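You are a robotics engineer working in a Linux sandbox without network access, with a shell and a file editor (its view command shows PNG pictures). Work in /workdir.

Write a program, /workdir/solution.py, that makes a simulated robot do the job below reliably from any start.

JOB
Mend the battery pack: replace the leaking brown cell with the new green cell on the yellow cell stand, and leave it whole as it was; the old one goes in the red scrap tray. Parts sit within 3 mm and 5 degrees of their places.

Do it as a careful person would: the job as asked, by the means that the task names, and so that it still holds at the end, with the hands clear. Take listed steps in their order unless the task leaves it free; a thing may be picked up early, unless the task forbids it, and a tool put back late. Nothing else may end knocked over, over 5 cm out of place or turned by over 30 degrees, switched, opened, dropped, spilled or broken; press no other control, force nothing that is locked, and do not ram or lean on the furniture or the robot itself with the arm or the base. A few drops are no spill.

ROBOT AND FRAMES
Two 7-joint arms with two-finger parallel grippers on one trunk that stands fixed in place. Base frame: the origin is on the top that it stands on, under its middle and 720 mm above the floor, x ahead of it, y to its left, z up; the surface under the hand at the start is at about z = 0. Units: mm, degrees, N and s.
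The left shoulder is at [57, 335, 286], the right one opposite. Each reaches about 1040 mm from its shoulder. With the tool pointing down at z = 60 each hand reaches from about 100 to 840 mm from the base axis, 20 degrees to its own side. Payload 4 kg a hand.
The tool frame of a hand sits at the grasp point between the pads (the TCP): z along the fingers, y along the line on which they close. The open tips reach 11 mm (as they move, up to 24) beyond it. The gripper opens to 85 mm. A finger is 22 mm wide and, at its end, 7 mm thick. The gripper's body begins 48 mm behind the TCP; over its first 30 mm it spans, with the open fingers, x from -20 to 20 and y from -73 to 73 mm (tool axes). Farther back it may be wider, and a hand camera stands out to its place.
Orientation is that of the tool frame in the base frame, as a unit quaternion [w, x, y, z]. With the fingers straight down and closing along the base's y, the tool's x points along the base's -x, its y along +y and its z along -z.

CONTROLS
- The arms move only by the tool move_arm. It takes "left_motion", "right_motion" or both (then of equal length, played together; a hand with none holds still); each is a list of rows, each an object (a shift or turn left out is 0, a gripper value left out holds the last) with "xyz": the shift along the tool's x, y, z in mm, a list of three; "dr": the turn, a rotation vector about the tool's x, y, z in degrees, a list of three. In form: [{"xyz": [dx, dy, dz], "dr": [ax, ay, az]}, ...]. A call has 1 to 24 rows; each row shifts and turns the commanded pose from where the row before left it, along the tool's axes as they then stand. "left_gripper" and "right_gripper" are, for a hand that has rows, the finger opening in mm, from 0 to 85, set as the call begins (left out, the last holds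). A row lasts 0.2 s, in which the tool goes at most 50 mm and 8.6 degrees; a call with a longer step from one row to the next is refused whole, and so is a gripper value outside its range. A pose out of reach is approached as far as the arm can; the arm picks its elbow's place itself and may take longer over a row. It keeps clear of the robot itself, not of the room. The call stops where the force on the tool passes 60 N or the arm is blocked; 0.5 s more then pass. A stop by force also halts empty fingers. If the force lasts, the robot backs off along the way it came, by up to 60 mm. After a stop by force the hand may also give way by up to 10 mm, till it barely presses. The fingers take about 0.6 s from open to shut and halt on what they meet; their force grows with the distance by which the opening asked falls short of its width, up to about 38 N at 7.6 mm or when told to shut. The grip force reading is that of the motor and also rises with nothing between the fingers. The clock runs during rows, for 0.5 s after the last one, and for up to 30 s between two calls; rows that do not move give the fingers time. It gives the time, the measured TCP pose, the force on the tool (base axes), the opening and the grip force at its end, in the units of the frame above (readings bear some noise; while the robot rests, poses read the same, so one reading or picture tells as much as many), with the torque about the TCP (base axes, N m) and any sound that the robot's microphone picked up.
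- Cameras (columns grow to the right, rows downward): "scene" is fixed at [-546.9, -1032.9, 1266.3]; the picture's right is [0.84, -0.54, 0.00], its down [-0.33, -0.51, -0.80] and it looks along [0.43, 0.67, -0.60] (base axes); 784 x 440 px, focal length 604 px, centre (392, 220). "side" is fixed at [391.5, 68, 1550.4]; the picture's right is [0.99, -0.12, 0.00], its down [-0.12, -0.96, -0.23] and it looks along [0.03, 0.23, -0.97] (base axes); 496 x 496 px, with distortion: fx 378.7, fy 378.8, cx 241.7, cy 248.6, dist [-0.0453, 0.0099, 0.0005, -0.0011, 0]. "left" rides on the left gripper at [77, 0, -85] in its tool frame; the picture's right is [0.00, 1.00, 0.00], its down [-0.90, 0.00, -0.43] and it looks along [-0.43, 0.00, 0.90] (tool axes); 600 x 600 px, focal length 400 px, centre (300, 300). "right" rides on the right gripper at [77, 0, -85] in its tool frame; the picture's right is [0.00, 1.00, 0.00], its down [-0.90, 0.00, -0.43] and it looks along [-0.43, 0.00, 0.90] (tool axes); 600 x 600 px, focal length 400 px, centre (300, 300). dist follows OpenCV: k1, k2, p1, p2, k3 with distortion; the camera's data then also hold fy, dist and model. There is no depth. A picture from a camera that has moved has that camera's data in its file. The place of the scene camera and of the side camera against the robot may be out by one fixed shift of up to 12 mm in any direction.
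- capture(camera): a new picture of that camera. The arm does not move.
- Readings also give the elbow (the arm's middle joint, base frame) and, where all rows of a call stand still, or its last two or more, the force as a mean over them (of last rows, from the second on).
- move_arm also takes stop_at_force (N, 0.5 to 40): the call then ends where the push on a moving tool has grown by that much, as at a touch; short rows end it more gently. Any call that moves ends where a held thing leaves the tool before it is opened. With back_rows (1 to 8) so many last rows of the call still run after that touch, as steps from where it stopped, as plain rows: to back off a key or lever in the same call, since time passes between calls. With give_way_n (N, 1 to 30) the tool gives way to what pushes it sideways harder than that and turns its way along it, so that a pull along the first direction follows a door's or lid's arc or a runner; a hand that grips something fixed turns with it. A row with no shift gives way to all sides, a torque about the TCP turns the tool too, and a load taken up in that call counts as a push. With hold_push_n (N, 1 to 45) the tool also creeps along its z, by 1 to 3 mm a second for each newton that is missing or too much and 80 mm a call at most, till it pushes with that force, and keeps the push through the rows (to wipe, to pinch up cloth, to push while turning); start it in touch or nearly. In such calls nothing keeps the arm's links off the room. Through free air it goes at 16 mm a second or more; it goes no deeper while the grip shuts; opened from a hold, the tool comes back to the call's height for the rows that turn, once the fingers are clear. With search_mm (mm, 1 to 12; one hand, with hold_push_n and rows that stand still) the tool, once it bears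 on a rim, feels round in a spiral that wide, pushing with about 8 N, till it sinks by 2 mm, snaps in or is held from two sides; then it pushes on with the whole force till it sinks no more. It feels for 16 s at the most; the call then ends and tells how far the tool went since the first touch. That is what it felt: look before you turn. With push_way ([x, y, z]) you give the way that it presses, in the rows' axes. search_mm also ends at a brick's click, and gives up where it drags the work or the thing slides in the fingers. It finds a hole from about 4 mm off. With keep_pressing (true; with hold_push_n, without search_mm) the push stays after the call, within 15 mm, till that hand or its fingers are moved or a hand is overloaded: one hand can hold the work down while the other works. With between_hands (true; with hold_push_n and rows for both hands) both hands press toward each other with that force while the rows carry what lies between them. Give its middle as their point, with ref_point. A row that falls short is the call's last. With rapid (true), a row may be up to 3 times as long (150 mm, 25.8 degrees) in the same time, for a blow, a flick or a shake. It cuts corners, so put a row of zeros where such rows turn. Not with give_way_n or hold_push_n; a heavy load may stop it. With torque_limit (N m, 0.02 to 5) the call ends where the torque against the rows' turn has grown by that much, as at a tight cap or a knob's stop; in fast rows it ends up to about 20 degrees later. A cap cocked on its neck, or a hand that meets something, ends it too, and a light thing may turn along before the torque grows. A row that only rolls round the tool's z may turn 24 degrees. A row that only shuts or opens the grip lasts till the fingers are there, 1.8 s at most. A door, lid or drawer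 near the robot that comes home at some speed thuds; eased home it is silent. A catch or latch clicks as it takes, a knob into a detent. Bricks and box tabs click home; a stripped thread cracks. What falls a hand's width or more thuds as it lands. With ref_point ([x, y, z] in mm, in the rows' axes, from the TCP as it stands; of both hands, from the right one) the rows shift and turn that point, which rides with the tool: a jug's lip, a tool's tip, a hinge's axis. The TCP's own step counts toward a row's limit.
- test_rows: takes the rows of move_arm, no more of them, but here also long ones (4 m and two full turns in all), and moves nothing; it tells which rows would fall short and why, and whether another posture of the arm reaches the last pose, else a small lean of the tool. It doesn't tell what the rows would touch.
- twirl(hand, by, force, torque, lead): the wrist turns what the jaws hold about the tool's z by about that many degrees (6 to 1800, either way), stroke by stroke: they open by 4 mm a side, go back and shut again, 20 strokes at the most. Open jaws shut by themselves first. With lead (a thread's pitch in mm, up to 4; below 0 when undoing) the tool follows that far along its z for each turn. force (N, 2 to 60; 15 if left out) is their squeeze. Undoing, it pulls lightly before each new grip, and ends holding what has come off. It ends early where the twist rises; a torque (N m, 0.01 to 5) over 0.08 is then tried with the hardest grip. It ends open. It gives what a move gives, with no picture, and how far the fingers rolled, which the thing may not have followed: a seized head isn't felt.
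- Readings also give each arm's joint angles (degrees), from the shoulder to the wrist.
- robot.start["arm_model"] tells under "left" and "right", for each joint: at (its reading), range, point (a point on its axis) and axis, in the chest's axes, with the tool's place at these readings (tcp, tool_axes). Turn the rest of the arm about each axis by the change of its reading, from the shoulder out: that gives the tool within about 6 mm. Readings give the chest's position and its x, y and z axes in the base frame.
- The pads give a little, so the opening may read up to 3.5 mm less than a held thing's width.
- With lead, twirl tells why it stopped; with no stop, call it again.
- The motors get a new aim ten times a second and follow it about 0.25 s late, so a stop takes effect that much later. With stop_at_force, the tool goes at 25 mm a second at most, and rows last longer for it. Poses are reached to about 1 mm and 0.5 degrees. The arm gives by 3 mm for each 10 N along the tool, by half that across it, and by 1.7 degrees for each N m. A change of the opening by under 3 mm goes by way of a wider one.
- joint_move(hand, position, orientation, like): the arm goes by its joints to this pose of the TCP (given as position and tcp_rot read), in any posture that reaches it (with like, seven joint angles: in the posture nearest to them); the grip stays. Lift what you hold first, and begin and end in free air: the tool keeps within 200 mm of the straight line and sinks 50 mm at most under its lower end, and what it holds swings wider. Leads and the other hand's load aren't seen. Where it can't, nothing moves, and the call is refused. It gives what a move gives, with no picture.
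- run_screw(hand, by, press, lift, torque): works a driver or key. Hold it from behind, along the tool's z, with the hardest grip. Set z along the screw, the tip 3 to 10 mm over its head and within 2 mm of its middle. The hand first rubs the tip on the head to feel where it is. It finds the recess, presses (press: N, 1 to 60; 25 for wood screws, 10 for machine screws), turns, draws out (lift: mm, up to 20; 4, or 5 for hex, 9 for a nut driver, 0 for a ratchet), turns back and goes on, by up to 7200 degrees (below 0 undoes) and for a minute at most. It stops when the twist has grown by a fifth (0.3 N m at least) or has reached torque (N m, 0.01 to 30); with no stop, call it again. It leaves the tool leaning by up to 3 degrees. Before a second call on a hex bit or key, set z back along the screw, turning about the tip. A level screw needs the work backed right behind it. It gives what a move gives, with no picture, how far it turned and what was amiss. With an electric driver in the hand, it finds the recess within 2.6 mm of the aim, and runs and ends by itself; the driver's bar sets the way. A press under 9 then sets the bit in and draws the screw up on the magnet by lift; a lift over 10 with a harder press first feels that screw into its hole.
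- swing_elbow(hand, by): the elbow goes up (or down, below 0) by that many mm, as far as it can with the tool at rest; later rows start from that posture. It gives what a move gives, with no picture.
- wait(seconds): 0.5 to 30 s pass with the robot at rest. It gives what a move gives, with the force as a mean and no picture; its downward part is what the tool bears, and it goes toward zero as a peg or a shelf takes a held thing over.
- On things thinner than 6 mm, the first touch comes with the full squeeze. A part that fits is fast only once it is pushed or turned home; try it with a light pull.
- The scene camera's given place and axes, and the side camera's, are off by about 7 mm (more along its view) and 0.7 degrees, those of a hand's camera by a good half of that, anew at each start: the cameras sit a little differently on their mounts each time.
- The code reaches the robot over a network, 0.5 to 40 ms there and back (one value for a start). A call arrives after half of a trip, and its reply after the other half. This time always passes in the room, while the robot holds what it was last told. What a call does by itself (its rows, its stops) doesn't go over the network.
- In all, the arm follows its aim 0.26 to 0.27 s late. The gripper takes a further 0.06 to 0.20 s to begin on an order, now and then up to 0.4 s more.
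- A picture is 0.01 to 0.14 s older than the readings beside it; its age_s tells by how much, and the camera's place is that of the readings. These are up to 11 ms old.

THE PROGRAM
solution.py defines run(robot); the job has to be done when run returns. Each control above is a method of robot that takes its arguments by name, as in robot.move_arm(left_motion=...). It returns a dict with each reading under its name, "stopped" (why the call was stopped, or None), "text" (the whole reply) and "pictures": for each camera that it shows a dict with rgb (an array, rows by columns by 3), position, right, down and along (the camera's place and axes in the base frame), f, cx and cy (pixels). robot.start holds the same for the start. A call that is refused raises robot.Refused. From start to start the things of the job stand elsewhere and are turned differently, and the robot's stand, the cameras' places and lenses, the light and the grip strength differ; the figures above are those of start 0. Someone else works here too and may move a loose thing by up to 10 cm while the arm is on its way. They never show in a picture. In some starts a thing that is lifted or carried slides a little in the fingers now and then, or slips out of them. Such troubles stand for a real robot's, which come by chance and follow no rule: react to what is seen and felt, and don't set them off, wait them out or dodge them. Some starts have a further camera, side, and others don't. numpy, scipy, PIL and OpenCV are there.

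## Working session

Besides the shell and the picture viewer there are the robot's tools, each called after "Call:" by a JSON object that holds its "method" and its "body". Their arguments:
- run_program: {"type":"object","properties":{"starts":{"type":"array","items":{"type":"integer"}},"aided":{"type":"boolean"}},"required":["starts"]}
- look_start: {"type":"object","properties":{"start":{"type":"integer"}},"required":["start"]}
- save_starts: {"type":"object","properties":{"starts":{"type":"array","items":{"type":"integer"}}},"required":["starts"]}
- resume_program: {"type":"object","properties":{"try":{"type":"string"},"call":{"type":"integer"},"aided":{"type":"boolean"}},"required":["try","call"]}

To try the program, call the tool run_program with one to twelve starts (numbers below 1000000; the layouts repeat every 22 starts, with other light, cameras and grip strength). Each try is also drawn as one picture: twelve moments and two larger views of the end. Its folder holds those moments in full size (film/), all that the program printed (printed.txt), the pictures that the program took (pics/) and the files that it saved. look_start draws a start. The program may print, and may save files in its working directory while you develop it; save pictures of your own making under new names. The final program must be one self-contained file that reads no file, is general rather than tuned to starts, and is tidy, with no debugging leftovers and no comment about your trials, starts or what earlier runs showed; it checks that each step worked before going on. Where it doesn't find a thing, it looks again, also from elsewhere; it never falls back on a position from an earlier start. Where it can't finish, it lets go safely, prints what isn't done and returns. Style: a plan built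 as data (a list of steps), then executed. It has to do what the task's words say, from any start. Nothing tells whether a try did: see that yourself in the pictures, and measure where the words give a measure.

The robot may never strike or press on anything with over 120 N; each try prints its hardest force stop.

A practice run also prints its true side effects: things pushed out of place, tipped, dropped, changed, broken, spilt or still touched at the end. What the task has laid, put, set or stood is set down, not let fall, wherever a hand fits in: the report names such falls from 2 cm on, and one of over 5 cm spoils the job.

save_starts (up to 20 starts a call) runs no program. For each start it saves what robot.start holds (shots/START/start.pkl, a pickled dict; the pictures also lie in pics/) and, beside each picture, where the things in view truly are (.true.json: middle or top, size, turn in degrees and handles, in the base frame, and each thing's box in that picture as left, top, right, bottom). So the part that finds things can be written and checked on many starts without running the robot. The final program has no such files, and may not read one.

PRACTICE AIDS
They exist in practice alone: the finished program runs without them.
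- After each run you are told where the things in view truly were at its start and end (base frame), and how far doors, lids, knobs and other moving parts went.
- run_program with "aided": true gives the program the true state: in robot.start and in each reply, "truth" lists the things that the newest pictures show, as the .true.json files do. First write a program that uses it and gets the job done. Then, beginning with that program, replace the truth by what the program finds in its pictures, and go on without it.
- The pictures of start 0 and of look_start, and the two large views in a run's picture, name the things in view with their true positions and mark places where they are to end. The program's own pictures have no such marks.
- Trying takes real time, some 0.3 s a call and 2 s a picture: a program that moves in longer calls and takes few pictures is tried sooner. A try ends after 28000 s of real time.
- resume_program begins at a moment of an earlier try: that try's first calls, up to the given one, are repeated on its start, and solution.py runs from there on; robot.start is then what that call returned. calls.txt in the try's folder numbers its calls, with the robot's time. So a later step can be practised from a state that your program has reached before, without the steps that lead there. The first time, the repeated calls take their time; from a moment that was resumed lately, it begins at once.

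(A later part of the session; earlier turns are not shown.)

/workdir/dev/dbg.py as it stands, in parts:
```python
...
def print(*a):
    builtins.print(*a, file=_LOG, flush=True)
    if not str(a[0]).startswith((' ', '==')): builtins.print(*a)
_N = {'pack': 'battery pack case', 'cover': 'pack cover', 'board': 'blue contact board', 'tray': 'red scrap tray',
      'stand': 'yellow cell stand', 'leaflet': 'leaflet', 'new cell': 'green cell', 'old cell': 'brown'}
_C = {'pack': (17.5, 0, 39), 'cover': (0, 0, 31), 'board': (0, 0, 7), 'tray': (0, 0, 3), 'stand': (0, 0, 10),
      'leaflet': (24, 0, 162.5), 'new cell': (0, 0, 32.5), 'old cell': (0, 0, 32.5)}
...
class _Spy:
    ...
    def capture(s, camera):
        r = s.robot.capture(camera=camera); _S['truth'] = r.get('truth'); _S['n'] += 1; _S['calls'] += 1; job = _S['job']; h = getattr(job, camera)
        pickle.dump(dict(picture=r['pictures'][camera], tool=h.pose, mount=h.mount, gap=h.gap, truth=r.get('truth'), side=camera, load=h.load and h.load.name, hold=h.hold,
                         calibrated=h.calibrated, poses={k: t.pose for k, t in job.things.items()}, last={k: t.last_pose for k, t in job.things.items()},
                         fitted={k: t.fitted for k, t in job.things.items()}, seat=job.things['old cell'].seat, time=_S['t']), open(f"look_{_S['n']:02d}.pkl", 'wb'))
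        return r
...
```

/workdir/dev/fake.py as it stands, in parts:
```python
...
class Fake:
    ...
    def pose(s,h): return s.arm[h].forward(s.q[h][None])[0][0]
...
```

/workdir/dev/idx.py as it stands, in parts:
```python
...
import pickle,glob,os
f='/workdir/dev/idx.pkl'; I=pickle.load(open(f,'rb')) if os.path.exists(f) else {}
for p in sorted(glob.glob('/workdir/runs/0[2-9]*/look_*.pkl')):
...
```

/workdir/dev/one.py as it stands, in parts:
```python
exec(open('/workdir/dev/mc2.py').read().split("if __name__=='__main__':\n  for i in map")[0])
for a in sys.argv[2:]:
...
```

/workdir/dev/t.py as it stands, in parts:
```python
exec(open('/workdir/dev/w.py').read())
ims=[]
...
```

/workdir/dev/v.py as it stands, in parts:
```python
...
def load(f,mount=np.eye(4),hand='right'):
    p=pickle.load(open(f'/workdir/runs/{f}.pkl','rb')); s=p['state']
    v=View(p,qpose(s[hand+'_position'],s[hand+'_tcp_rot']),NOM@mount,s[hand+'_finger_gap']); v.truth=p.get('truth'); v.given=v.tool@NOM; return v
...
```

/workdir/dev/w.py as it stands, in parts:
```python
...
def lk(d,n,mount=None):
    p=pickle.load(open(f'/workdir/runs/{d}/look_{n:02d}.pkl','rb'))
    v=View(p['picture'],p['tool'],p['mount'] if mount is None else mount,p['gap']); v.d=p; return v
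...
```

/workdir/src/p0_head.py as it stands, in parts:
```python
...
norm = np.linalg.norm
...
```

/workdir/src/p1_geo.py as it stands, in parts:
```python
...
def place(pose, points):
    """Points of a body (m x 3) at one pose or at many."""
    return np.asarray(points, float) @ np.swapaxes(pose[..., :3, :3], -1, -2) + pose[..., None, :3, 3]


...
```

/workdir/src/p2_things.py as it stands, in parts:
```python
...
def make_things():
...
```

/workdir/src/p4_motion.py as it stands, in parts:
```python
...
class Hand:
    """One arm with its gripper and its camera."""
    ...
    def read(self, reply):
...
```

```bash
cd /workdir; df -h . | tail -1; cat > dev/hold.py <<'EOF'
exec(open('/workdir/dev/w.py').read())
I=pickle.load(open('/workdir/dev/idx.pkl','rb'))
_d=open('/workdir/dev/dbg.py').read(); exec(_d[_d.index('_N = '):_d.index('_S = ')])
def truth_of(d,thing,pose):
    c=place(pose,[_C[thing.name]])[0]; ts=[t for t in d['truth'] if _N[thing.name] in t['name'] and 'centre' in t]
    if not ts: return None
    t=min(ts,key=lambda t:norm(np.array(t['centre'])-c)); return t if norm(np.array(t['centre'])-c)<30 else None
def errs(d,thing,pose,t):
    e=place(pose,[_C[thing.name]])[0]-t['centre']; return np.r_[norm(e[:2]),e[2],np.degrees(np.arccos(np.clip(pose[2,2],-1,1)))-t['tilt']]
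def cases(name):
    return [(p,d) for p,d in I.items() if d.get('load')==name and d.get('calibrated') and d.get('truth') and 'poses' in d]
def evaluate(name,variants,show=True):
    T=make_things()[name]; R={k:[] for k in variants}; B=[]; names=[]
    for p,d in cases(name):
        v=lk(*p.split('/')[-2:-1],int(p.split('_')[-1][:-4])); t=truth_of(d,T,d['tool']@d['hold'])
        if t is None: continue
        B.append(errs(d,T,d['tool']@d['hold'],t)); names.append(p[14:])
        for k,f in variants.items():
            h=Hand.__new__(Hand); h.load,h.hold,h.pose,h.width=T,d['hold'],d['tool'],T.width; f(h,v); R[k].append(errs(d,T,h.pose@h.hold,t))
    B=np.array(B); print(name,len(B))
    def bad(E): return (E[:,0]>2)|(abs(E[:,1])>4)|(abs(E[:,2])>3)
    for k,E in [('before',B),*R.items()]:
        E=np.array(E); print(f'{k:8} bad {bad(E).sum()} rms',np.sqrt((E**2).mean(0)).round(2).tolist(),'median',np.median(abs(E),0).round(2).tolist())
    if show:
        for i in np.flatnonzero(bad(B)|np.any([bad(np.array(E)) for E in R.values()],0)): print('  ',names[i],B[i],*[np.array(E)[i] for E in R.values()])
if __name__=='__main__':
    for name in sys.argv[1:]: evaluate(name.replace('_',' '),{'now':Hand.measure_hold})
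EOF
python dev/hold.py new_cell old_cell > dev/f1.txt & python dev/hold.py cover board > dev/f2.txt; wait; cat dev/f1.txt dev/f2.txt
```

```text
/dev/vda        252G  6.0G   76G   8% /
new cell 179
before   bad 30 rms [5.25, 4.05, 13.7] median [0.57, 0.37, 0.17]
now      bad 25 rms [5.66, 4.17, 13.66] median [0.54, 0.32, 0.17]
   025_start47/look_20.pkl [ 1.  11.3 -0.7] [ 0.2 -0.3 -0.4]
   025_start56/look_20.pkl [   0.4    0.5 -179.9] [   0.4    0.5 -179.9]
   030_start10/look_27.pkl [ 2.1  1.8 -1.7] [21.8 16.4  8.4]
   030_start10/look_28.pkl [ 21.4  10.2 -10.7] [25.9 13.4 -9.8]
   030_start10/look_29.pkl [ 25.9  14.2 -10.8] [26.9 14.1 -9. ]
   030_start10/look_31.pkl [ 25.6  13.5 -10.7] [ 25.6  13.5 -10.7]
   030_start10/look_32.pkl [ 25.3  13.  -10.8] [ 25.3  13.  -10.8]
   030_start10/look_33.pkl [ 25.5  12.5 -11.9] [ 25.5  12.5 -11.9]
   030_start10/look_34.pkl [ 25.4  13.1 -11.9] [ 1.   0.2 -0.1]
   030_start12/look_24.pkl [2.  1.1 0.2] [2.  1.1 0.2]
   030_start12/look_28.pkl [ 1.5  0.3 -3.9] [ 1.5  0.3 -3.9]
   030_start4/look_25.pkl [0.2 0.6 0.3] [21.3 11.1  8.6]
   030_start4/look_26.pkl [ 18.1  -4.5 -15.8] [ 24.3   2.  -14.5]
   030_start4/look_27.pkl [24.6  0.9 -9.7] [24.9  3.9 -0.8]
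   030_start4/look_28.pkl [ 2.8 26.8  0.5] [ 2.8 25.9  1.6]
   030_start4/look_29.pkl [ 6.8 25.1  0.2] [ 1.5 27.9  4.6]
   032_start0/look_24.pkl [ 3.6  5.6 -2.9] [ 3.6  5.6 -2.9]
   032_start1/look_24.pkl [ 2.7  2.5 -1.8] [ 2.7  2.5 -1.8]
   035_start3/look_24.pkl [ 0.6  6.4 -0.8] [ 0.6  0.5 -0.4]
   037_start1104/look_29.pkl [ 2.5 -1.7  3.1] [0.3 1.3 1. ]
   037_start1105/look_37.pkl [0.3 0.  0.2] [ 3.  -2.3  2.5]
   037_start1105/look_38.pkl [ 2.7 -2.3 -2.9] [ 0.2  0.  -0.2]
   038_start1133/look_24.pkl [0.3 7.5 0.1] [0.1 0.2 0.1]
   038_start1135/look_23.pkl [ 2.3 -1.2  2.9] [ 0.5 -0.1  0.2]
   038_start1135/look_35.pkl [ 0.8 -2.5  0.6] [3.8 5.3 3. ]
   038_start1135/look_36.pkl [ 4.3  5.8 -1.4] [ 4.3  5.8 -1.4]
   038_start1135/look_37.pkl [ 3.5  6.4 -2.8] [ 3.5  6.4 -2.8]
   038_start1135/look_38.pkl [ 4.4  6.2 -2.9] [ 4.4  6.2 -2.9]
   038_start1135/look_39.pkl [ 3.4  5.3 -2.7] [ 3.4  5.3 -2.7]
   038_start1135/look_40.pkl [ 4.2  5.6 -2.7] [ 4.2  5.6 -2.7]
   038_start1135/look_41.pkl [ 4.   5.7 -2.9] [ 4.   5.7 -2.9]
   038_start1135/look_42.pkl [ 4.3  5.6 -2.8] [ 4.3  5.6 -2.8]
   038_start1138/look_33.pkl [ 0.2 -2.5  4. ] [ 1.8 -1.1 -1.4]
old cell 118
before   bad 14 rms [2.26, 4.47, 2.54] median [0.63, 0.3, 0.13]
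now      bad 3 rms [0.99, 0.72, 0.61] median [0.6, 0.3, 0.14]
   022_start4/look_16.pkl [10.2  6.   2.2] [ 0.7 -0.3  0.3]
   023_start35/look_16.pkl [ 7.1  3.9 -0.3] [ 0.6  0.4 -0.1]
   025_start47/look_16.pkl [1.1 2.3 3.9] [ 0.7  0.  -0.3]
   032_start5/look_18.pkl [1.5 0.4 0. ] [ 3.  -0.9  1. ]
   032_start5/look_19.pkl [ 6.8 -7.9 -2.7] [ 4.6 -2.6  2.4]
   032_start5/look_20.pkl [  3.  -14.9   3.1] [ 0.3 -1.8 -0.3]
   032_start5/look_21.pkl [  1.2 -14.9   5.8] [ 0.7 -1.  -0.8]
   032_start5/look_22.pkl [  0.8 -18.6   8.9] [ 0.6 -1.4 -0.4]
   032_start5/look_23.pkl [  0.6 -19.    8.9] [ 0.9 -0.6 -1.3]
   032_start5/look_24.pkl [  0.4 -19.7   9.8] [ 0.6 -1.3 -1.2]
   032_start5/look_25.pkl [  1.1 -19.9  11.2] [ 0.8 -2.7 -1.8]
   032_start5/look_26.pkl [ 18.1  -6.7 -15.7] [ 5.  -1.9 -3.8]
   038_start1125/look_23.pkl [0.5 9.4 0.2] [ 0.4 -0.   0.3]
   038_start1132/look_26.pkl [ 0.3 11.1  0. ] [ 0.7 -0.7  0.3]
   038_start1132/look_28.pkl [1.7 3.1 6.9] [0.2 0.6 0.5]
cover 257
before   bad 33 rms [1.45, 3.18, 2.75] median [0.58, 0.42, 0.16]
now      bad 12 rms [0.88, 0.93, 0.67] median [0.57, 0.37, 0.18]
   022_start7/look_26.pkl [ 1.  12.8  0.2] [0.2 0.  0.8]
   023_start28/look_26.pkl [ 2.  -0.1  0.2] [ 2.  -0.1  0.2]
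   023_start34/look_11.pkl [0.2 6.6 0.1] [ 0.1 -0.3  0.5]
   023_start35/look_27.pkl [ 1.3 10.   0.1] [0.3 0.6 0.2]
   023_start36/look_29.pkl [0.6 6.2 0.1] [ 0.2 -0.5  0.4]
   025_start46/look_11.pkl [0.5 4.8 0.1] [ 0.8 -0.2  0.5]
   025_start47/look_26.pkl [0.9 4.8 0.1] [ 0.7 -0.   0.2]
   025_start49/look_27.pkl [ 0.6  4.1 -0.8] [ 0.6  4.1 -0.8]
   025_start60/look_11.pkl [  5.4   5.7 -18.9] [ 1.3  0.5 -0.1]
   028_start60/look_12.pkl [ 0.5  1.7 -4.4] [ 0.9  0.1 -0.2]
   028_start60/look_13.pkl [  2.5   5.1 -10.7] [1.6 1.3 0.4]
   028_start60/look_14.pkl [  2.7   4.  -11.9] [1.2 0.4 0.6]
   028_start60/look_15.pkl [ 14.1   0.2 -19.8] [ 5.5 -2.7 -6.4]
   030_start10/look_48.pkl [ 1.  22.  -0.8] [ 1.1  0.3 -0.4]
   030_start4/look_54.pkl [  7.6  25.3 -28. ] [0.7 1.3 1. ]
   030_start4/look_55.pkl [ 0.8  4.8 -2.5] [1.5 1.4 0.8]
   030_start61/look_35.pkl [2.5 1.2 0.6] [2.5 1.2 0.6]
   030_start61/look_40.pkl [ 2.3  0.1 -0.7] [ 2.3  0.1 -0.7]
   033_start3/look_12.pkl [0.3 4.9 0.1] [ 0.3 -0.1  0.9]
   035_start0/look_35.pkl [ 1.9 -3.   4.6] [ 1.5 -0.6  4.2]
   035_start0/look_36.pkl [ 0.5 -1.4  3.9] [ 0.5 -1.4  3.9]
   035_start58/look_35.pkl [1.  6.4 0.2] [0.5 0.2 0.2]
   037_start1105/look_49.pkl [ 8.5  1.8 -6.5] [ 0.9 -0.1  0.1]
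   037_start1107/look_48.pkl [ 1.4 -0.4 -0.1] [ 2.  -0.5 -0. ]
   037_start1107/look_49.pkl [ 2.2 -1.  -0.1] [ 2.2 -1.  -0.1]
   037_start1108/look_43.pkl [ 1.  16.6  0.1] [0.2 0.3 0.6]
   037_start1109/look_12.pkl [1.4 5.5 0.1] [0.8 0.7 0.6]
   037_start1109/look_45.pkl [ 2.5 -0.5  0.1] [ 2.5 -0.5  0.1]
   038_start1122/look_12.pkl [0.3 4.3 0.1] [ 0.6 -0.9  0.5]
   038_start1122/look_51.pkl [1.  4.8 0.2] [0.5 0.1 0.2]
   038_start1128/look_12.pkl [0.5 6.8 0.1] [0.5 6.8 0.1]
   038_start1128/look_14.pkl [0.5 6.3 0. ] [0.5 6.3 0. ]
   038_start1128/look_16.pkl [ 0.6 12.4 -0.8] [0.4 0.3 0. ]
   038_start1128/look_51.pkl [ 0.3 12.5 -0.9] [ 0.4  0.4 -0.6]
board 200
before   bad 4 rms [0.64, 0.82, 0.76] median [0.55, 0.3, 0.24]
now      bad 2 rms [0.61, 0.69, 0.73] median [0.53, 0.31, 0.26]
   032_start3/look_15.pkl [0.6 4.3 0.1] [ 0.6 -0.7  0.3]
   037_start1109/look_34.pkl [0.2 4.1 0.3] [0.4 1.1 0.4]
   038_start1137/look_36.pkl [ 0.8 -0.6  5.3] [ 0.5 -0.4  4.8]
   038_start1137/look_37.pkl [ 0.9  0.5 -4.8] [ 0.9  0.5 -4.8]
```

```bash
cd /workdir && ls && wc -l src/* && cat dev/build.sh && cat src/p0* src/p1*
```

```text
__pycache__
dev
pics
runs
shots
solution.py
src
start0
   32 src/p0_head.py
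  208 src/p1_geo.py
  176 src/p2_things.py
  256 src/p3_vision.py
  398 src/p4_motion.py
  929 src/p5_job.py
 1999 total
#!/bin/bash
# build.sh [extra dev files]
cd /workdir; cat src/p0_head.py src/p1_geo.py src/p2_things.py src/p3_vision.py src/p4_motion.py src/p5_job.py "$@" > solution.py
"""Mend the battery pack: swap the leaking brown cell for the new green one.

One hand holds the pack down by its nose while the other pulls the cover off. The right hand does the
rest, guided by its camera: board off, old cell into the tray, new cell in, board on, cover on.

Lengths are in mm, angles in degrees, forces in N. A pose is a 4 x 4 matrix in the base frame.
"""
import contextlib
import itertools
from dataclasses import dataclass

import cv2
import numpy as np
from scipy.sparse.csgraph import dijkstra
from scipy.spatial.transform import Rotation

inv = np.linalg.inv
norm = np.linalg.norm


class Trouble(Exception):
    """A step did not go as expected."""


class NoWay(Trouble):
    """An arm is hemmed in."""


class NoGrasp(Trouble):
    """The fingers cannot get at a thing."""


# ---------------------------------------------------------------- poses

def shift(x=0.0, y=0.0, z=0.0):
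    pose = np.eye(4)
    pose[:3, 3] = x, y, z
    return pose


def turn(x=0.0, y=0.0, z=0.0):
    """The pose that turns by this rotation vector."""
    pose = np.eye(4)
    pose[:3, :3] = Rotation.from_rotvec([x, y, z], degrees=True).as_matrix()
    return pose


def flat(x, y, yaw, z=0.0):
    return shift(x, y, z) @ turn(z=yaw)


def step_of(values):
    return shift(*values[:3]) @ turn(*values[3:])


def frame_at(origin, y, up=(0, 0, 1)):
    """The pose with this origin and this y axis whose z is nearest to up."""
    axes = np.array([np.cross(y, up), y, np.cross(np.cross(y, up), y)])
    pose = shift(*origin)
    pose[:3, :3] = axes.T / norm(axes, axis=1)
    return pose


def turn_of(pose):
    return Rotation.from_matrix(pose[..., :3, :3]).as_rotvec(degrees=True)


def yaw_of(pose):
    return np.degrees(np.arctan2(pose[1, 0], pose[0, 0]))


def place(pose, points):
    """Points of a body (m x 3) at one pose or at many."""
    return np.asarray(points, float) @ np.swapaxes(pose[..., :3, :3], -1, -2) + pose[..., None, :3, 3]


def apart(a, b):
    """Distance and angle between two poses."""
    return norm(a[:3, 3] - b[:3, 3]), norm(turn_of(inv(a) @ b))


def wrap(angle):
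    return (angle + 180.0) % 360.0 - 180.0


FINGERS_DOWN = turn(y=180)


# ---------------------------------------------------------------- the arms

def tip_reach(gap):
    """How far the finger tips reach beyond the TCP at this opening."""
    return np.interp(gap, [0, 20, 42, 60, 85], [24.2, 24.0, 22.0, 19.0, 11.0])


def hand_spheres(gap):
    """Spheres (x, y, z, radius) that cover the hand and the wrist, in the tool frame."""
    tip, half = tip_reach(gap), gap / 2
    knuckles = np.linspace((half + 23, tip - 51), (np.interp(gap, [0, 42], [53, 59]), -63 - 0.28 * gap), 3)
    spheres = []
    for side, edge in itertools.product((-1, 1), (-1, 1)):
        spheres += [(6 * edge, side * (half + 4), tip - back, 5.5) for back in (5, 16, 27)]
        spheres += [(4 * edge, side * (half + 11), tip - 40, 12), (5 * edge, side * (half + 17), tip - 60, 15)]
        spheres += [(5 * edge, side * y, z, 12) for y, z in knuckles]
    for side in (-1, 1):
        spheres += [(0, side * (half / 2 + 24), -72, 21), (82, side * 9, -96, 20), (60, side * 28, -151, 24)]
        spheres += [(-40, side * 7, -back, 19) for back in (91, 111)]
    spheres += [(0, 0, -68, 21), (55, 0, -118, 20)] + [(0, 0, -back, 43) for back in range(105, 300, 35)]
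    return np.array(spheres, float)


def spin(axis, angles):
    """Rotation matrices about one axis."""
    cross = np.cross(np.eye(3), axis)
    angles = np.radians(angles)[:, None, None]
    return np.eye(3) + np.sin(angles) * cross + (1 - np.cos(angles)) * (cross @ cross)


class Arm:
    """Kinematics of one arm, from the robot's own model. Works on many postures at once."""

    def __init__(self, start, hand):
        model = start['arm_model'][hand]
        chest = shift(*start['chest position'])
        chest[:3, :3] = np.array(start['chest axes']).T
        self.limits = np.array(model['range'])
        self.points = place(chest, model['point'])
        self.axes = np.array(model['axis']) @ chest[:3, :3].T
        self.axes /= norm(self.axes, axis=1, keepdims=True)
        self.tool = shift(*model['tcp'])
        self.tool[:3, :3] = Rotation.from_matrix(np.array(model['tool_axes']).T).as_matrix()
        self.tool = chest @ self.tool
        tool, points, axes = self.forward(-np.array([model['at']]))
        self.tool, self.points, self.axes = tool[0], points[0], axes[0]
        self.signs = np.sign(self.axes.sum(1))
        self.shoulder = np.r_[self.points[0, :2], self.points[1, 2]]
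        self.column = rod(self.shoulder * (1, 1, 0), self.shoulder, 55)

    def forward(self, q):
        """Tool poses, and a point and the axis of each joint."""
        frame = np.tile(np.eye(4), (len(q), 1, 1))
        joint = frame.copy()
        points, axes = [], []
        for point, axis, angles in zip(self.points, self.axes, np.transpose(q)):
            points.append(frame[:, :3, :3] @ point + frame[:, :3, 3])
            axes.append(frame[:, :3, :3] @ axis)
            joint[:, :3, :3] = spin(axis, angles)
            joint[:, :3, 3] = point - joint[:, :3, :3] @ point
            frame = frame @ joint
        return frame @ self.tool, np.stack(points, 1), np.stack(axes, 1)

    def follow(self, q, poses, rounds=6):
        """The postures nearest to q that reach the poses, and whether they do."""
        q = np.array(q, float)
        for _ in range(rounds):
            tool, points, axes = self.forward(q)
            miss = np.hstack([(poses - tool)[:, :3, 3] / 300, np.radians(turn_of(poses @ inv(tool)))])
            rates = np.concatenate([np.cross(axes, tool[:, None, :3, 3] - points) / 300, axes], 2)
            square = rates.transpose(0, 2, 1) @ rates + 1e-4 * np.eye(6)
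            q += np.degrees(rates @ np.linalg.solve(square, miss[..., None]))[..., 0].clip(-20, 20)
        return q, norm(miss, axis=1) < 0.005

    def postures(self, poses, swing):
        """Elbow-up postures for the poses, the elbow swung aside by so many degrees."""
        upper, fore, hand = np.diff([*self.points[1::2, 2], self.tool[2, 3]])
        reach = poses[:, :3, 3] - hand * poses[:, :3, 2] - self.shoulder
        span = norm(reach, axis=1, keepdims=True).clip(upper - fore + 1, upper + fore - 1)
        line = reach / norm(reach, axis=1, keepdims=True)
        aside = np.cross([0, 0, 1], line)
        aside /= norm(aside, axis=1, keepdims=True) + 1e-9
        swing = np.radians(np.reshape(swing, (-1, 1)))
        out = np.cos(swing) * np.cross(line, aside) + np.sin(swing) * aside
        along = (upper ** 2 - fore ** 2 + span ** 2) / (2 * span)
        elbow = along * line + np.sqrt(upper ** 2 - along ** 2) * out
        hinge = np.cross(out, line)
        upper_arm = np.stack([np.cross(hinge, elbow / upper), hinge, elbow / upper], 2)
        bend = np.degrees(np.arccos((span[:, 0] ** 2 - upper ** 2 - fore ** 2) / (2 * upper * fore)))
        forearm = upper_arm @ spin(np.array([0, 1, 0]), bend)
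        wrist = forearm.transpose(0, 2, 1) @ poses[:, :3, :3] @ self.tool[:3, :3].T
        q = np.c_[self.ball_joint(upper_arm, 2), bend, self.ball_joint(wrist, 0)] * self.signs
        q, reached = self.follow(q, poses, 4)
        return wrap(q), reached

    @staticmethod
    def ball_joint(turns, least):
        """Angles about z, y and z that make these turns, the one numbered least within 90."""
        first = np.arctan2(turns[:, 1, 2], turns[:, 0, 2])
        last = np.arctan2(turns[:, 2, 1], -turns[:, 2, 0])
        angles = np.degrees(np.c_[first, np.arccos(turns[:, 2, 2].clip(-1, 1)), last])
        other = wrap(angles * [1, -1, 1] + [180, 0, 180])
        return np.where(np.abs(angles[:, [least]]) > 90, other, angles)

    def room(self, q):
        """Degrees left to the nearest joint limit; the elbow counts threefold."""
        left = np.minimum(q - self.limits[:, 0], self.limits[:, 1] - q)
        return (left * [1, 1, 1, 3, 1, 1, 1]).min(-1)

    def spheres(self, q, gap):
        """Centres and radii of spheres over the upper arm (8), the forearm (7) and the hand."""
        tool, points, _ = self.forward(q)
        shoulder, elbow, wrist = points[:, 1:2], points[:, 3:4], points[:, 5:6]
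        upper = shoulder + (elbow - shoulder) * np.linspace(0, 1, 8)[:, None]
        fore = elbow + (wrist - elbow) * np.linspace(0, 1, 8)[1:, None]
        hand = hand_spheres(gap)
        radii = np.r_[58, [52] * 6, 58, [48] * 6, 52, hand[:, 3]]
        return np.concatenate([upper, fore, place(tool, hand[:, :3])], 1), radii


# ---------------------------------------------------------------- obstacles

def box(pose, low, high):
    """Distance function of a box."""
    low, high, back = np.array(low, float), np.array(high, float), inv(pose)

    def distance(points):
        over = np.abs(points @ back[:3, :3].T + back[:3, 3] - (low + high) / 2) - (high - low) / 2
        return norm(over.clip(0), axis=-1) + over.max(-1).clip(None, 0)
    return distance


def rod(a, b, radius):
    """Distance function of a rod with round ends."""
    a, line = np.array(a, float), np.subtract(b, a)

    def distance(points):
        share = ((points - a) @ line / (line @ line)).clip(0, 1)
        return norm(points - a - share[..., None] * line, axis=-1) - radius
    return distance


def balls(centres, radii):
    """Distance function of a set of spheres."""
    def distance(points):
        square = (points ** 2).sum(-1)[..., None] - 2 * points @ centres.T + (centres ** 2).sum(-1)
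        return (np.sqrt(square.clip(0)) - radii).min(-1)
    return distance


TRUNK = [rod((0, 0, 0), (0, 0, 55), 54), box(np.eye(4), (-112, -25, 90), (72, 25, 110)),
         rod((-25, 0, 110), (-150, 0, 700), 25), rod((-150, 0, 720), (-130, 0, 800), 65)]
```

```bash
cd /workdir && cat src/p2*
```

```text
# ---------------------------------------------------------------- the things

def lattice(low, high, spacing=1e3):
    """Points that fill a box; by default just its corners."""
    lines = [np.linspace(a, b, int(np.ceil((b - a) / spacing)) + 1) for a, b in zip(low, high)]
    return np.array(list(itertools.product(*lines)))


def rounded(low, high, radius):
    """Points on the corners of a box with round edges."""
    ways = lattice((-2, -2, -2), (2, 2, 2), 1)
    ways = ways[np.abs(ways).max(1) == 2]
    middle, half = np.add(low, high) / 2, np.subtract(high, low) / 2
    return middle + np.sign(ways + 1e-6) * (half - radius) + radius * ways / norm(ways, axis=1, keepdims=True)


def drum(radius, *heights, x=0.0):
    """Points on the rims of an upright cylinder."""
    angles = np.radians(np.arange(0, 360, 12))
    return np.array([(x + radius * np.cos(a), radius * np.sin(a), z) for z in heights for a in angles])


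def turned(pose, step, span=360):
    return [turn(z=yaw) @ pose for yaw in np.arange(0, span, step)]


@dataclass(eq=False)
class Thing:
    """A thing on the bench. Its frame lies in the middle of its underside, x along it (of a cell, z)."""
    name: str
    colours: tuple              # it is found by the first; the others may be taken for other things
    patches: list               # convex pieces as (colour, points), later ones over earlier ones
    blocks: list                # boxes (low, high) to keep clear of
    rests: list                 # the ways in which it can lie on the table, one for each outline
    least: int = 40             # so many points of its outline have to be seen
    width: float = 0.0          # of a part that is handled: between the fingers
    mark: np.ndarray = None     # points of its top that have another colour than its underside
    grips: list = ()            # to take it once fallen: (cost, point, line of closing, width, depth of the tips)
    seat: np.ndarray = None     # its pose in the pack
    fitted: bool = False        # whether it is there
    pose: np.ndarray = None     # None while it is fitted, held or lost
    last_pose: np.ndarray = None
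    view: object = None         # the picture in which it was last found

    @property
    def is_cell(self):
        return 'cell' in self.name

    @property
    def flip(self):
        """Turns it upside down where it is."""
        return shift(z=self.points()[:, 2].max()) @ turn(y=180)

    @property
    def ends(self):
        return [(0, 0, 0), (0, 0, CELL_LENGTH)] if self.is_cell else [(-60, 0, 0), (60, 0, 0)]

    def points(self, spacing=1e3):
        return np.vstack([lattice(low, high, spacing) for low, high in self.blocks])

    def bottom(self, pose):
        return place(pose, self.points())[:, 2].min()

    def middle(self, pose):
        return place(pose, self.points()).mean(0)

    def is_perched(self, pose):
        """Whether the pose is clearly higher or more tilted than one on the table."""
        alike = [abs(pose[2, :3]) @ abs(rest[2, :3]) for rest in self.rests]
        higher = self.middle(pose)[2] - self.middle(self.rests[np.argmax(alike)])[2]
        return self.bottom(pose) > -5 and (higher > 5 or max(alike) < 0.98)

    def laid(self, pose):
        """A part on the table along x: a cell on its side, another part with the same side up as at this pose."""
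        if self.is_cell:
            return LYING
        pose = turn(z=-yaw_of(pose)) @ turn(*turn_of(pose))
        return shift(z=-self.bottom(pose)) @ pose

    def offset(self, pose, other):
        """How far the ends of the thing are apart between the two poses."""
        return norm(place(pose, self.ends) - place(other, self.ends), axis=1).max()

    def likeness(self, pose):
        """How well the pose agrees with the last one in which way is up and, less so, in heading."""
        if self.last_pose is None:
            return pose[2, 2]
        return (self.last_pose[:3, :3] * pose[:3, :3]).sum(0) @ (0 if self.is_cell else 0.5, 0, 1)

    def twins(self, pose):
        """The poses that give a part the same outline: either way up, each with the heading most like the last."""
        if not self.width:
            return [pose]
        ways_up = [UPRIGHT] + [self.flip] * (self.name != 'board')
        return [max((pose @ way @ turn(z=yaw) for yaw in (0, 180)), key=self.likeness) for way in ways_up]

    def solids(self):
        return [box(self.pose, *block) for block in self.blocks]


UPRIGHT = np.eye(4)
CELL_LENGTH = 65.0
LYING = shift(z=9) @ turn(y=90) @ shift(z=-CELL_LENGTH / 2)
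WELLS = [shift(23.0 * number, 0, 4) for number in range(-2, 3)]
NOSE_TOP = shift(96, 0, 25)
TRAY_FLOOR = 3.0
LEAFLET_LEAN = 28.8

CASE_PATCHES = [('dark', rounded((-73, -29, 0), (73, 29, 6), 2)), ('dark', lattice((-73, -20.7, 0), (73, 20.7, 30))),
                ('dark', rounded((66, -18, 0), (108, 18, 25), 4)),
                *[('red', lattice((x - 1.15, -13, 25.5), (x + 1.15, 13, 25.5))) for x in (84, 90, 96)],
                (None, lattice((-66, -9, 30), (66, 9, 70)))]
CASE_BLOCKS = [((-73, -29, 0), (73, 29, 6)), ((-73, -21, 0), (73, 21, 36)), ((73, -18, 0), (108, 18, 26)),
               ((-66, -9, 0), (66, 9, 78))]


TRUNK_PIECES = [drum(58, 0, 90), lattice((-116, -33, 88), (80, 33, 114), 30),
                np.vstack([drum(30, height, x=-0.212 * height) for height in range(110, 700, 20)])]


def make_cover():
    shell = np.maximum(rounded((-73.1, -20.8, -9), (73.1, 20.8, 60), 1), (-99, -99, 0))
    rails = [rounded((-45, y - 2.1, 59.5), (45, y + 2.1, 64), 0.5) for y in (-12, 12)]
    rests = [UPRIGHT, shift(z=20.8) @ turn(x=90), shift(z=73.1) @ turn(y=90)]
    grips = [(0, (x, 0, 15), (0, 1, 0), 42, 14) for x in (-52, 52)] + [(0, (x, 0, 30), (0, 0, 1), 60, 2) for x in (-63, 63)]
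    return Thing('cover', ('purple', 'dark'), [('purple', shell), *[('not purple', rail) for rail in rails]],
                 [((-73, -21, 0), (73, 21, 64))], [pose for rest in rests for pose in turned(rest, 10, 180)],
                 60, 42, lattice((-40, -12, 63), (40, 12, 63), 24), grips, shift(z=30), True)


def make_board():
    patches = [('blue', lattice((-56.7, -12, 0), (56.7, 12, 1.5))), ('blue', drum(6.3, 0, 1.8, x=-63)),
               ('blue', drum(6.3, 0, 1.8, x=63)), (None, lattice((-13, -8, 2), (13, 8, 14)))]
    rests = turned(UPRIGHT, 10, 180) + turned(shift(z=14) @ turn(x=180), 10, 180) + turned(shift(z=12) @ turn(x=108), 10)
    grips = [grip for x in (-44, 44) for grip in ((0, (x, 0, 1), (0, 1, 0), 24, 10), (5, (x, 0, 1), (0, 0, 1), 2, 3))]
    return Thing('board', ('blue',), patches, [((-69, -12, 0), (69, 12, 2)), ((-13, -8, 0), (13, 8, 14))], rests,
                 35, 16, lattice((-10, -5, 14), (10, 5, 14), 3), grips, shift(z=69), True)


def make_cell(name, colour, fitted):
    patches = [(colour, np.vstack([drum(9, 0.8, 64.4), drum(8.2, 0, 65)])), (None, drum(13, 65)),
               ('white', drum(7.5, 65.4))]
    grips = [(0, (0, 0, 42), spun[:3, 1], 18, 7) for spun in turned(UPRIGHT, 30, 180)]
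    grips.append((40, (0, 0, CELL_LENGTH / 2), (0, 0, 1), CELL_LENGTH, 7))
    return Thing(name, (colour,), patches, [((-9, -9, 0), (9, 9, CELL_LENGTH))], [UPRIGHT] + turned(LYING, 15, 180),
                 14, 18, drum(4, CELL_LENGTH), grips, fitted=fitted)


def make_things():
    tray = np.vstack([drum(5.5, 0, 24) + corner for corner in lattice((-49.5, -34.5, 0), (49.5, 34.5, 0))])
    tray_walls = [((-55, y - 2.5, 0), (55, y + 2.5, 24)) for y in (-37.5, 37.5)]
    tray_walls += [((x - 2.5, -40, 0), (x + 2.5, 40, 24)) for x in (-52.5, 52.5)]
    sheet = lattice((0, -211, 0), (0, 211, 303))
    foot = place(turn(y=-LEAFLET_LEAN), lattice((0, -211, 0), (191, 211, 0)))
    things = [
        Thing('leaflet', ('paper', 'purple', 'green', 'blue', 'red', 'dark'), [('paper', foot), ('paper', sheet)],
              [((-8, -218, 0), (175, 218, 310))], turned(turn(z=-40) @ turn(y=LEAFLET_LEAN), 10, 81)),
        Thing('pack', (), [], [], turned(UPRIGHT, 10), 90),
        Thing('tray', ('red',), [('red', tray)],
              tray_walls + [((-55, -40, 0), (55, 40, TRAY_FLOOR))], turned(UPRIGHT, 10, 180)),
        Thing('stand', ('yellow',), [('yellow', rounded((-28, -28, 0), (28, 28, 4), 2))],
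              [((-28, -28, 0), (28, 28, 5)), ((-13, -13, 0), (13, 13, 20))], turned(UPRIGHT, 10, 90)),
        make_cover(), make_board(), make_cell('old cell', 'brown', True), make_cell('new cell', 'green', False)]
    return {thing.name: thing for thing in things}


def dress(pack, cover, board):
    """Gives the pack the look and the bulk that it has with the parts now fitted."""
    pack.colours = ('purple', 'red') if cover.fitted else ('dark', 'green', 'brown', 'red')
    pack.patches, pack.blocks = list(CASE_PATCHES), list(CASE_BLOCKS)
    top = cover if cover.fitted else board
    if top.fitted:
        pack.patches += [(colour, place(top.seat, points)) for colour, points in top.patches]
        pack.blocks += [place(top.seat, block) for block in top.blocks]
```

```bash
cd /workdir && cat src/p3*
```

```text
# ---------------------------------------------------------------- seeing

HUES = {  # hue, its spread, least saturation
    'purple': (10, 36, 0.18), 'red': (-35, 13, 0.35), 'brown': (-60, 14, 0.4),
    'yellow': (-86, 12, 0.55), 'green': (-172, 35, 0.35), 'blue': (117, 25, 0.45)}
TABLE_TINT = (0.035, -0.19)


def colour_maps(rgb):
    """For each colour, how surely each pixel has it (0 to 1). The table sets the white balance."""
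    red, green, blue = np.log(cv2.GaussianBlur(rgb, (0, 0), 0.8) + 6).transpose(2, 0, 1)
    warm, cold, light = red - green, blue - (red + green) / 2, (red + green + blue) / 3
    pale = (np.abs(warm) < 0.25) & (cold > -0.6) & (light > np.percentile(light, 50))
    table = pale & (np.abs(cold - np.percentile(cold[pale], 20)) < 0.06)
    warm = warm - np.median(warm[table]) + TABLE_TINT[0]
    cold = cold - np.median(cold[table]) + TABLE_TINT[1]
    light = light - np.median(light[table])
    strength, hue = np.hypot(warm, cold), np.degrees(np.arctan2(cold, warm))
    margins = {name: np.minimum(strength - least, np.radians(spread - np.abs(wrap(hue - middle))) * strength * 2)
               for name, (middle, spread, least) in HUES.items()}
    margins['table'] = np.minimum.reduce([0.12 - np.abs(warm - TABLE_TINT[0]), -0.1 - cold, cold + 0.45, light + 0.9]) * 3
    margins['paper'] = np.minimum((0.1 - strength) * 3, light + 0.8)
    margins['dark'] = np.minimum.reduce([cold - 0.13 * light - 0.02, (-0.3 - light) / 2, 0.35 - strength])
    margins['white'] = np.minimum(0.25 - strength, light + 1.1)
    margins.update({'not purple': -margins['purple'], 'not blue': -margins['blue'], 'not green': warm + 0.2})
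    maps = {name: (0.5 + margin * 5).clip(0, 1).astype(np.float32) for name, margin in margins.items()}
    for change, size in ((cv2.MORPH_OPEN, 3), (cv2.MORPH_CLOSE, 15)):   # fringes of red go, the crust is filled in
        maps['brown'] = cv2.morphologyEx(maps['brown'], change, cv2.getStructuringElement(cv2.MORPH_ELLIPSE, (size, size)))
    return maps


def mount_of(picture, tool):
    """The pose of a hand camera in the tool frame, as its picture gives it."""
    camera = shift(*picture['position'])
    camera[:3, :3] = Rotation.from_matrix(np.array([picture[axis] for axis in ('right', 'down', 'along')]).T).as_matrix()
    return inv(tool) @ camera


def finger_points(gap):
    """Convex pieces of the gripper as its camera sees it, in the tool frame."""
    tip, half = tip_reach(gap), gap / 2
    pieces = [lattice((-20, -70, -56), (18, 70, -53), 15)]
    for side in (-1, 1):
        pieces.append(lattice((-12, half, tip - 40), (12, half + 9, tip + 1)) * (1, side, 1))
        links = [lattice((-14, half + 1, tip - 55), (14, half + 18, tip - 38)),
                 lattice((-18, half / 2 + 10, -56), (18, half / 2 + 50, -52))]
        pieces.append(np.vstack(links) * (1, side, 1))
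    return pieces


class Camera:
    """A hand camera at one pose of the tool."""

    def __init__(self, picture, tool, mount, gap):
        self.tool, self.pose = tool, tool @ mount
        self.size = np.array(picture['rgb'].shape[:2])
        self.focal, self.centre = picture['f'], np.array([picture['cx'], picture['cy']]) - 0.5
        self.free = ~self.paint([place(tool, piece) for piece in finger_points(gap)])

    def hide(self, thing, pose):
        self.free &= ~self.paint([place(pose, lattice(np.subtract(low, 1), np.add(high, 1))) for low, high in thing.blocks])

    def project(self, points, camera=None):
        seen = place(inv(self.pose if camera is None else camera), points)
        return self.centre + self.focal * seen[..., :2] / seen[..., 2:].clip(5)

    def ground(self, pixel, height):
        """The point at that height which the pixel shows."""
        ray = self.pose[:3, :3] @ np.r_[(pixel - self.centre) / self.focal, 1]
        return self.pose[:3, 3] + ray * (height - self.pose[2, 3]) / min(ray[2], -0.1)

    def paint(self, pieces, shrink=1):
        """The pixels that these convex pieces cover."""
        mask = np.zeros(self.size // shrink, np.uint8)
        for points in pieces:
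            points = points[(points - self.pose[:3, 3]) @ self.pose[:3, 2] > 8]
            if len(points) > 2:
                cv2.fillConvexPoly(mask, cv2.convexHull((self.project(points) / shrink).round().astype(np.int32)), 1)
        return mask > 0

    @staticmethod
    def read(image, pixels):
        """Values of an image at rows of pixels; zero outside it."""
        return cv2.remap(image.astype(np.float32, copy=False), pixels.astype(np.float32), None, cv2.INTER_LINEAR)


class View(Camera):
    """One picture of a hand camera."""

    def __init__(self, picture, tool, mount, gap, calibrated=True):
        super().__init__(picture, tool, mount, gap)
        self.calibrated = calibrated
        self.rgb = picture['rgb'].astype(np.float32)
        self.maps = colour_maps(self.rgb)

    def share_of(self, colour, points):
        """How much of that colour the picture has at these points."""
        return self.read(self.maps[colour], self.project(points)[None]).mean()

    def outline(self, points):
        """Points along the outline of a convex piece, with the outward way at each in the picture."""
        pixels = self.project(points).astype(np.float32)
        order = cv2.convexHull(pixels, returnPoints=False)[:, 0]
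        order = np.r_[order, order[0]]
        sides = np.diff(pixels[order], axis=0)
        lengths = norm(sides, axis=1) + 1e-6
        ends = np.r_[0, np.cumsum(lengths)]
        marks = np.arange(1, ends[-1], max(3, ends[-1] / 240))
        side = np.searchsorted(ends, marks) - 1
        share = ((marks - ends[side]) / lengths[side])[:, None]
        outward = (sides[:, ::-1] * (1, -1) / lengths[:, None])[side]
        return points[order[side]] * (1 - share) + points[order[side + 1]] * share, outward

    def edges(self, patches, pose, reach):
        """Where the picture shows the outlines of the patches, within so many pixels of where they should be.

        Gives rows of: the point on the thing, the outward way, the pixel found and its weight (0 if none).
        """
        def hidden(colour, points):
            """Whether this is a flat marking that faces away."""
            sight = (inv(pose) @ self.pose)[:3, 3] - points.mean(0)
            return colour != patches[0][0] and np.ptp(points[:, 2]) < 5 and sight[2] < 0.2 * norm(sight)

        patches = [patch for patch in patches if not hidden(*patch)]
        found = [np.zeros((0, 8))]
        pieces = [place(pose, points) for _, points in patches]
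        steps = np.arange(-reach - 3, reach + 3.1, 0.5)
        for number, (colour, _) in enumerate(patches):
            if colour is None:
                continue
            over = [piece for other, piece in enumerate(pieces)
                    if other != number and (other > number or patches[other][0] == colour)]
            points, outward = self.outline(pieces[number])
            if not len(points):
                continue
            pixels = self.project(points)
            beside = pixels[:, None] + outward[:, None] * np.array([-3, 0, 3])[:, None]
            shown = (self.read(self.free, beside).min(1) > 0.9) & (self.read(self.paint(over), beside)[:, 2] < 0.1)
            lines = pixels[:, None] + outward[:, None] * steps[:, None]
            aside = outward[:, None, ::-1] * (1, -1)
            inside, shades = (np.mean([self.read(image, lines + aside * k) for k in (-1, 0, 1)], 0)
                              for image in (self.maps[colour], self.rgb))
            drop = (inside[:, :-8] - inside[:, 8:])[:, 2:-2] * (self.read(self.free, lines)[:, 8:-4] > 0.9)
            slope = norm(shades[:, 2:] - shades[:, :-2], axis=2)
            best = (drop * slope[:, 5:-5] ** 0.5 / (1 + (steps[6:-6] / reach) ** 2)).argmax(1)
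            rows, window = np.arange(len(best))[:, None], best[:, None] + np.arange(-3, 4)
            peak = slope[rows, window + 5]
            peak = (peak - peak.max(1, keepdims=True) / 2).clip(0) + 1e-6
            offset = (peak * steps[window + 6]).sum(1) / peak.sum(1)
            weight = (drop[rows[:, 0], best] > 0.4) * (peak.max(1) / 6).clip(0.2, 1)
            found.append(np.c_[place(inv(pose), points), outward, pixels + outward * offset[:, None], weight][shown])
        return np.vstack(found)

    def blobs(self, colour, usable, shrink):
        """The largest patches of that colour, each filled out to its hull, in a picture shrunk so many times."""
        mask = (cv2.medianBlur(self.maps[colour], 3) > 0.5)[::shrink, ::shrink] & usable
        bridge = int(24 * self.focal / self.pose[2, 3] / shrink)
        labels = cv2.connectedComponents(cv2.dilate(mask.astype(np.uint8), np.ones((bridge, bridge))))[1] * mask
        sizes = np.bincount(labels[mask], minlength=1)
        for label in np.argsort(-sizes)[:4]:
            if sizes[label] * shrink ** 2 >= 40:
                hull = cv2.convexHull(np.argwhere(labels == label)[:, ::-1].astype(np.int32))
                yield (cv2.fillConvexPoly(np.zeros(mask.shape, np.uint8), hull, 1) > 0) & usable

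    def guesses(self, thing, usable, perched=False):
        """Rough poses at which the thing covers a blob of its colour, on the table or else perched on something."""
        pieces = [points for colour, points in thing.patches if colour == thing.colours[0]]
        middle, size = np.vstack(pieces).mean(0, keepdims=True), np.ptp(np.vstack(pieces), axis=0).max()
        shrink = int(np.clip(size * self.focal / self.pose[2, 3] / (90 if perched else 30), 1, 4))
        usable, eye = usable[::shrink, ::shrink], self.pose[:3, 3]

        def cover(pose):
            return self.paint([place(pose, points) for points in pieces], shrink) & usable

        def overlap(pose, blob):
            covered = cover(pose)
            return np.count_nonzero(covered & blob) / np.count_nonzero(covered | blob)

        def spot(pixels, height):
            return self.ground(np.argwhere(pixels).mean(0)[::-1] * shrink, height)

        def laid_on(blob, pose):
            centre = place(pose, middle)[0]
            target = spot(blob, centre[2])
            pose = shift(*(target - centre)) @ pose
            for _ in range(2):
                if cover(pose).any():
                    pose = shift(*(target - spot(cover(pose), centre[2]))) @ pose
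            nearer = np.clip(1 - np.sqrt(cover(pose).sum() / blob.sum()), 0, 0.5) * perched
            return shift(*(eye - target) * nearer) @ pose

        def polished(pose, blob):
            best = overlap(pose, blob)
            for scale in (8, 8, 4, 4, 2, 2, 1) * (1 + perched):
                centre = place(pose, middle)[0]
                moves = np.diag([size / 120] * 3 + [1.0] * 3)
                moves[2, :3] = (eye - centre) / 200
                moves = moves[range(6) if perched else [0, 1, 5]] * scale
                for move in [*moves, *-moves]:
                    tried = shift(*centre) @ step_of(move) @ shift(*-centre) @ pose
                    best, pose = max((best, pose), (overlap(tried, blob), tried), key=lambda item: item[0])
            return best, pose

        found = []
        for blob in self.blobs(thing.colours[0], usable, shrink):
            laid = sorted((laid_on(blob, rest) for rest in thing.rests), key=lambda pose: -overlap(pose, blob))
            for best, pose in (polished(pose, blob) for pose in laid[:6 if perched else 4]):
                if best > 0.45:
                    found += [twin for twin in thing.twins(pose) if all(max(apart(twin, other)) > 3 for other in found)]
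        return found


@dataclass
class Match:
    pose: np.ndarray
    mount: np.ndarray   # what the camera's pose has to be corrected by
    share: float        # of the outline in view that was found in its place
    count: int          # of the points so found

    @property
    def merit(self):
        return self.share * self.count


def fit(views, patches, pose, frame, slack, mount_slack=0.0, reaches=(16, 8, 4, 3)):
    """Moves the patches till their outlines lie on the edges in the pictures.

    slack tells how far they may shift along and turn about the axes of the frame, mount_slack the same of the camera.
    """
    start, cameras = inv(frame) @ pose, [view.pose for view in views]

    def poses(values):
        return frame @ step_of(values[:6] * slack) @ start, step_of(values[6:] * mount_slack)

    def misses(values):
        pose, mount = poses(values)
        return np.concatenate([
            ((view.project(place(pose, rows[:, :3]), camera @ mount) - rows[:, 5:7]) * rows[:, 3:5]).sum(1)
            for view, camera, rows in zip(views, cameras, edges)])

    values, mount = np.zeros(12), np.eye(4)
    for reach in reaches:
        edges = [view.edges(patches, pose, reach) for view in views]
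        weights = np.vstack(edges)[:, 7]
        for _ in range(4):
            miss = misses(values)
            rates = np.transpose([misses(values + 1e-3 * unit) - miss for unit in np.eye(12)]) * 1e3
            trust = weights / (1 + (miss * 5 / reach) ** 2)
            values -= np.linalg.solve(rates.T * trust @ rates + np.eye(12), rates.T * trust @ miss + values)
        pose, mount = poses(values)
        for view, camera in zip(views, cameras):
            view.pose = camera @ mount
    good = (weights > 0) & (np.abs(misses(values)) < 1.5)
    return Match(pose, mount, good.sum() / max(len(good), 1), good.sum())
```

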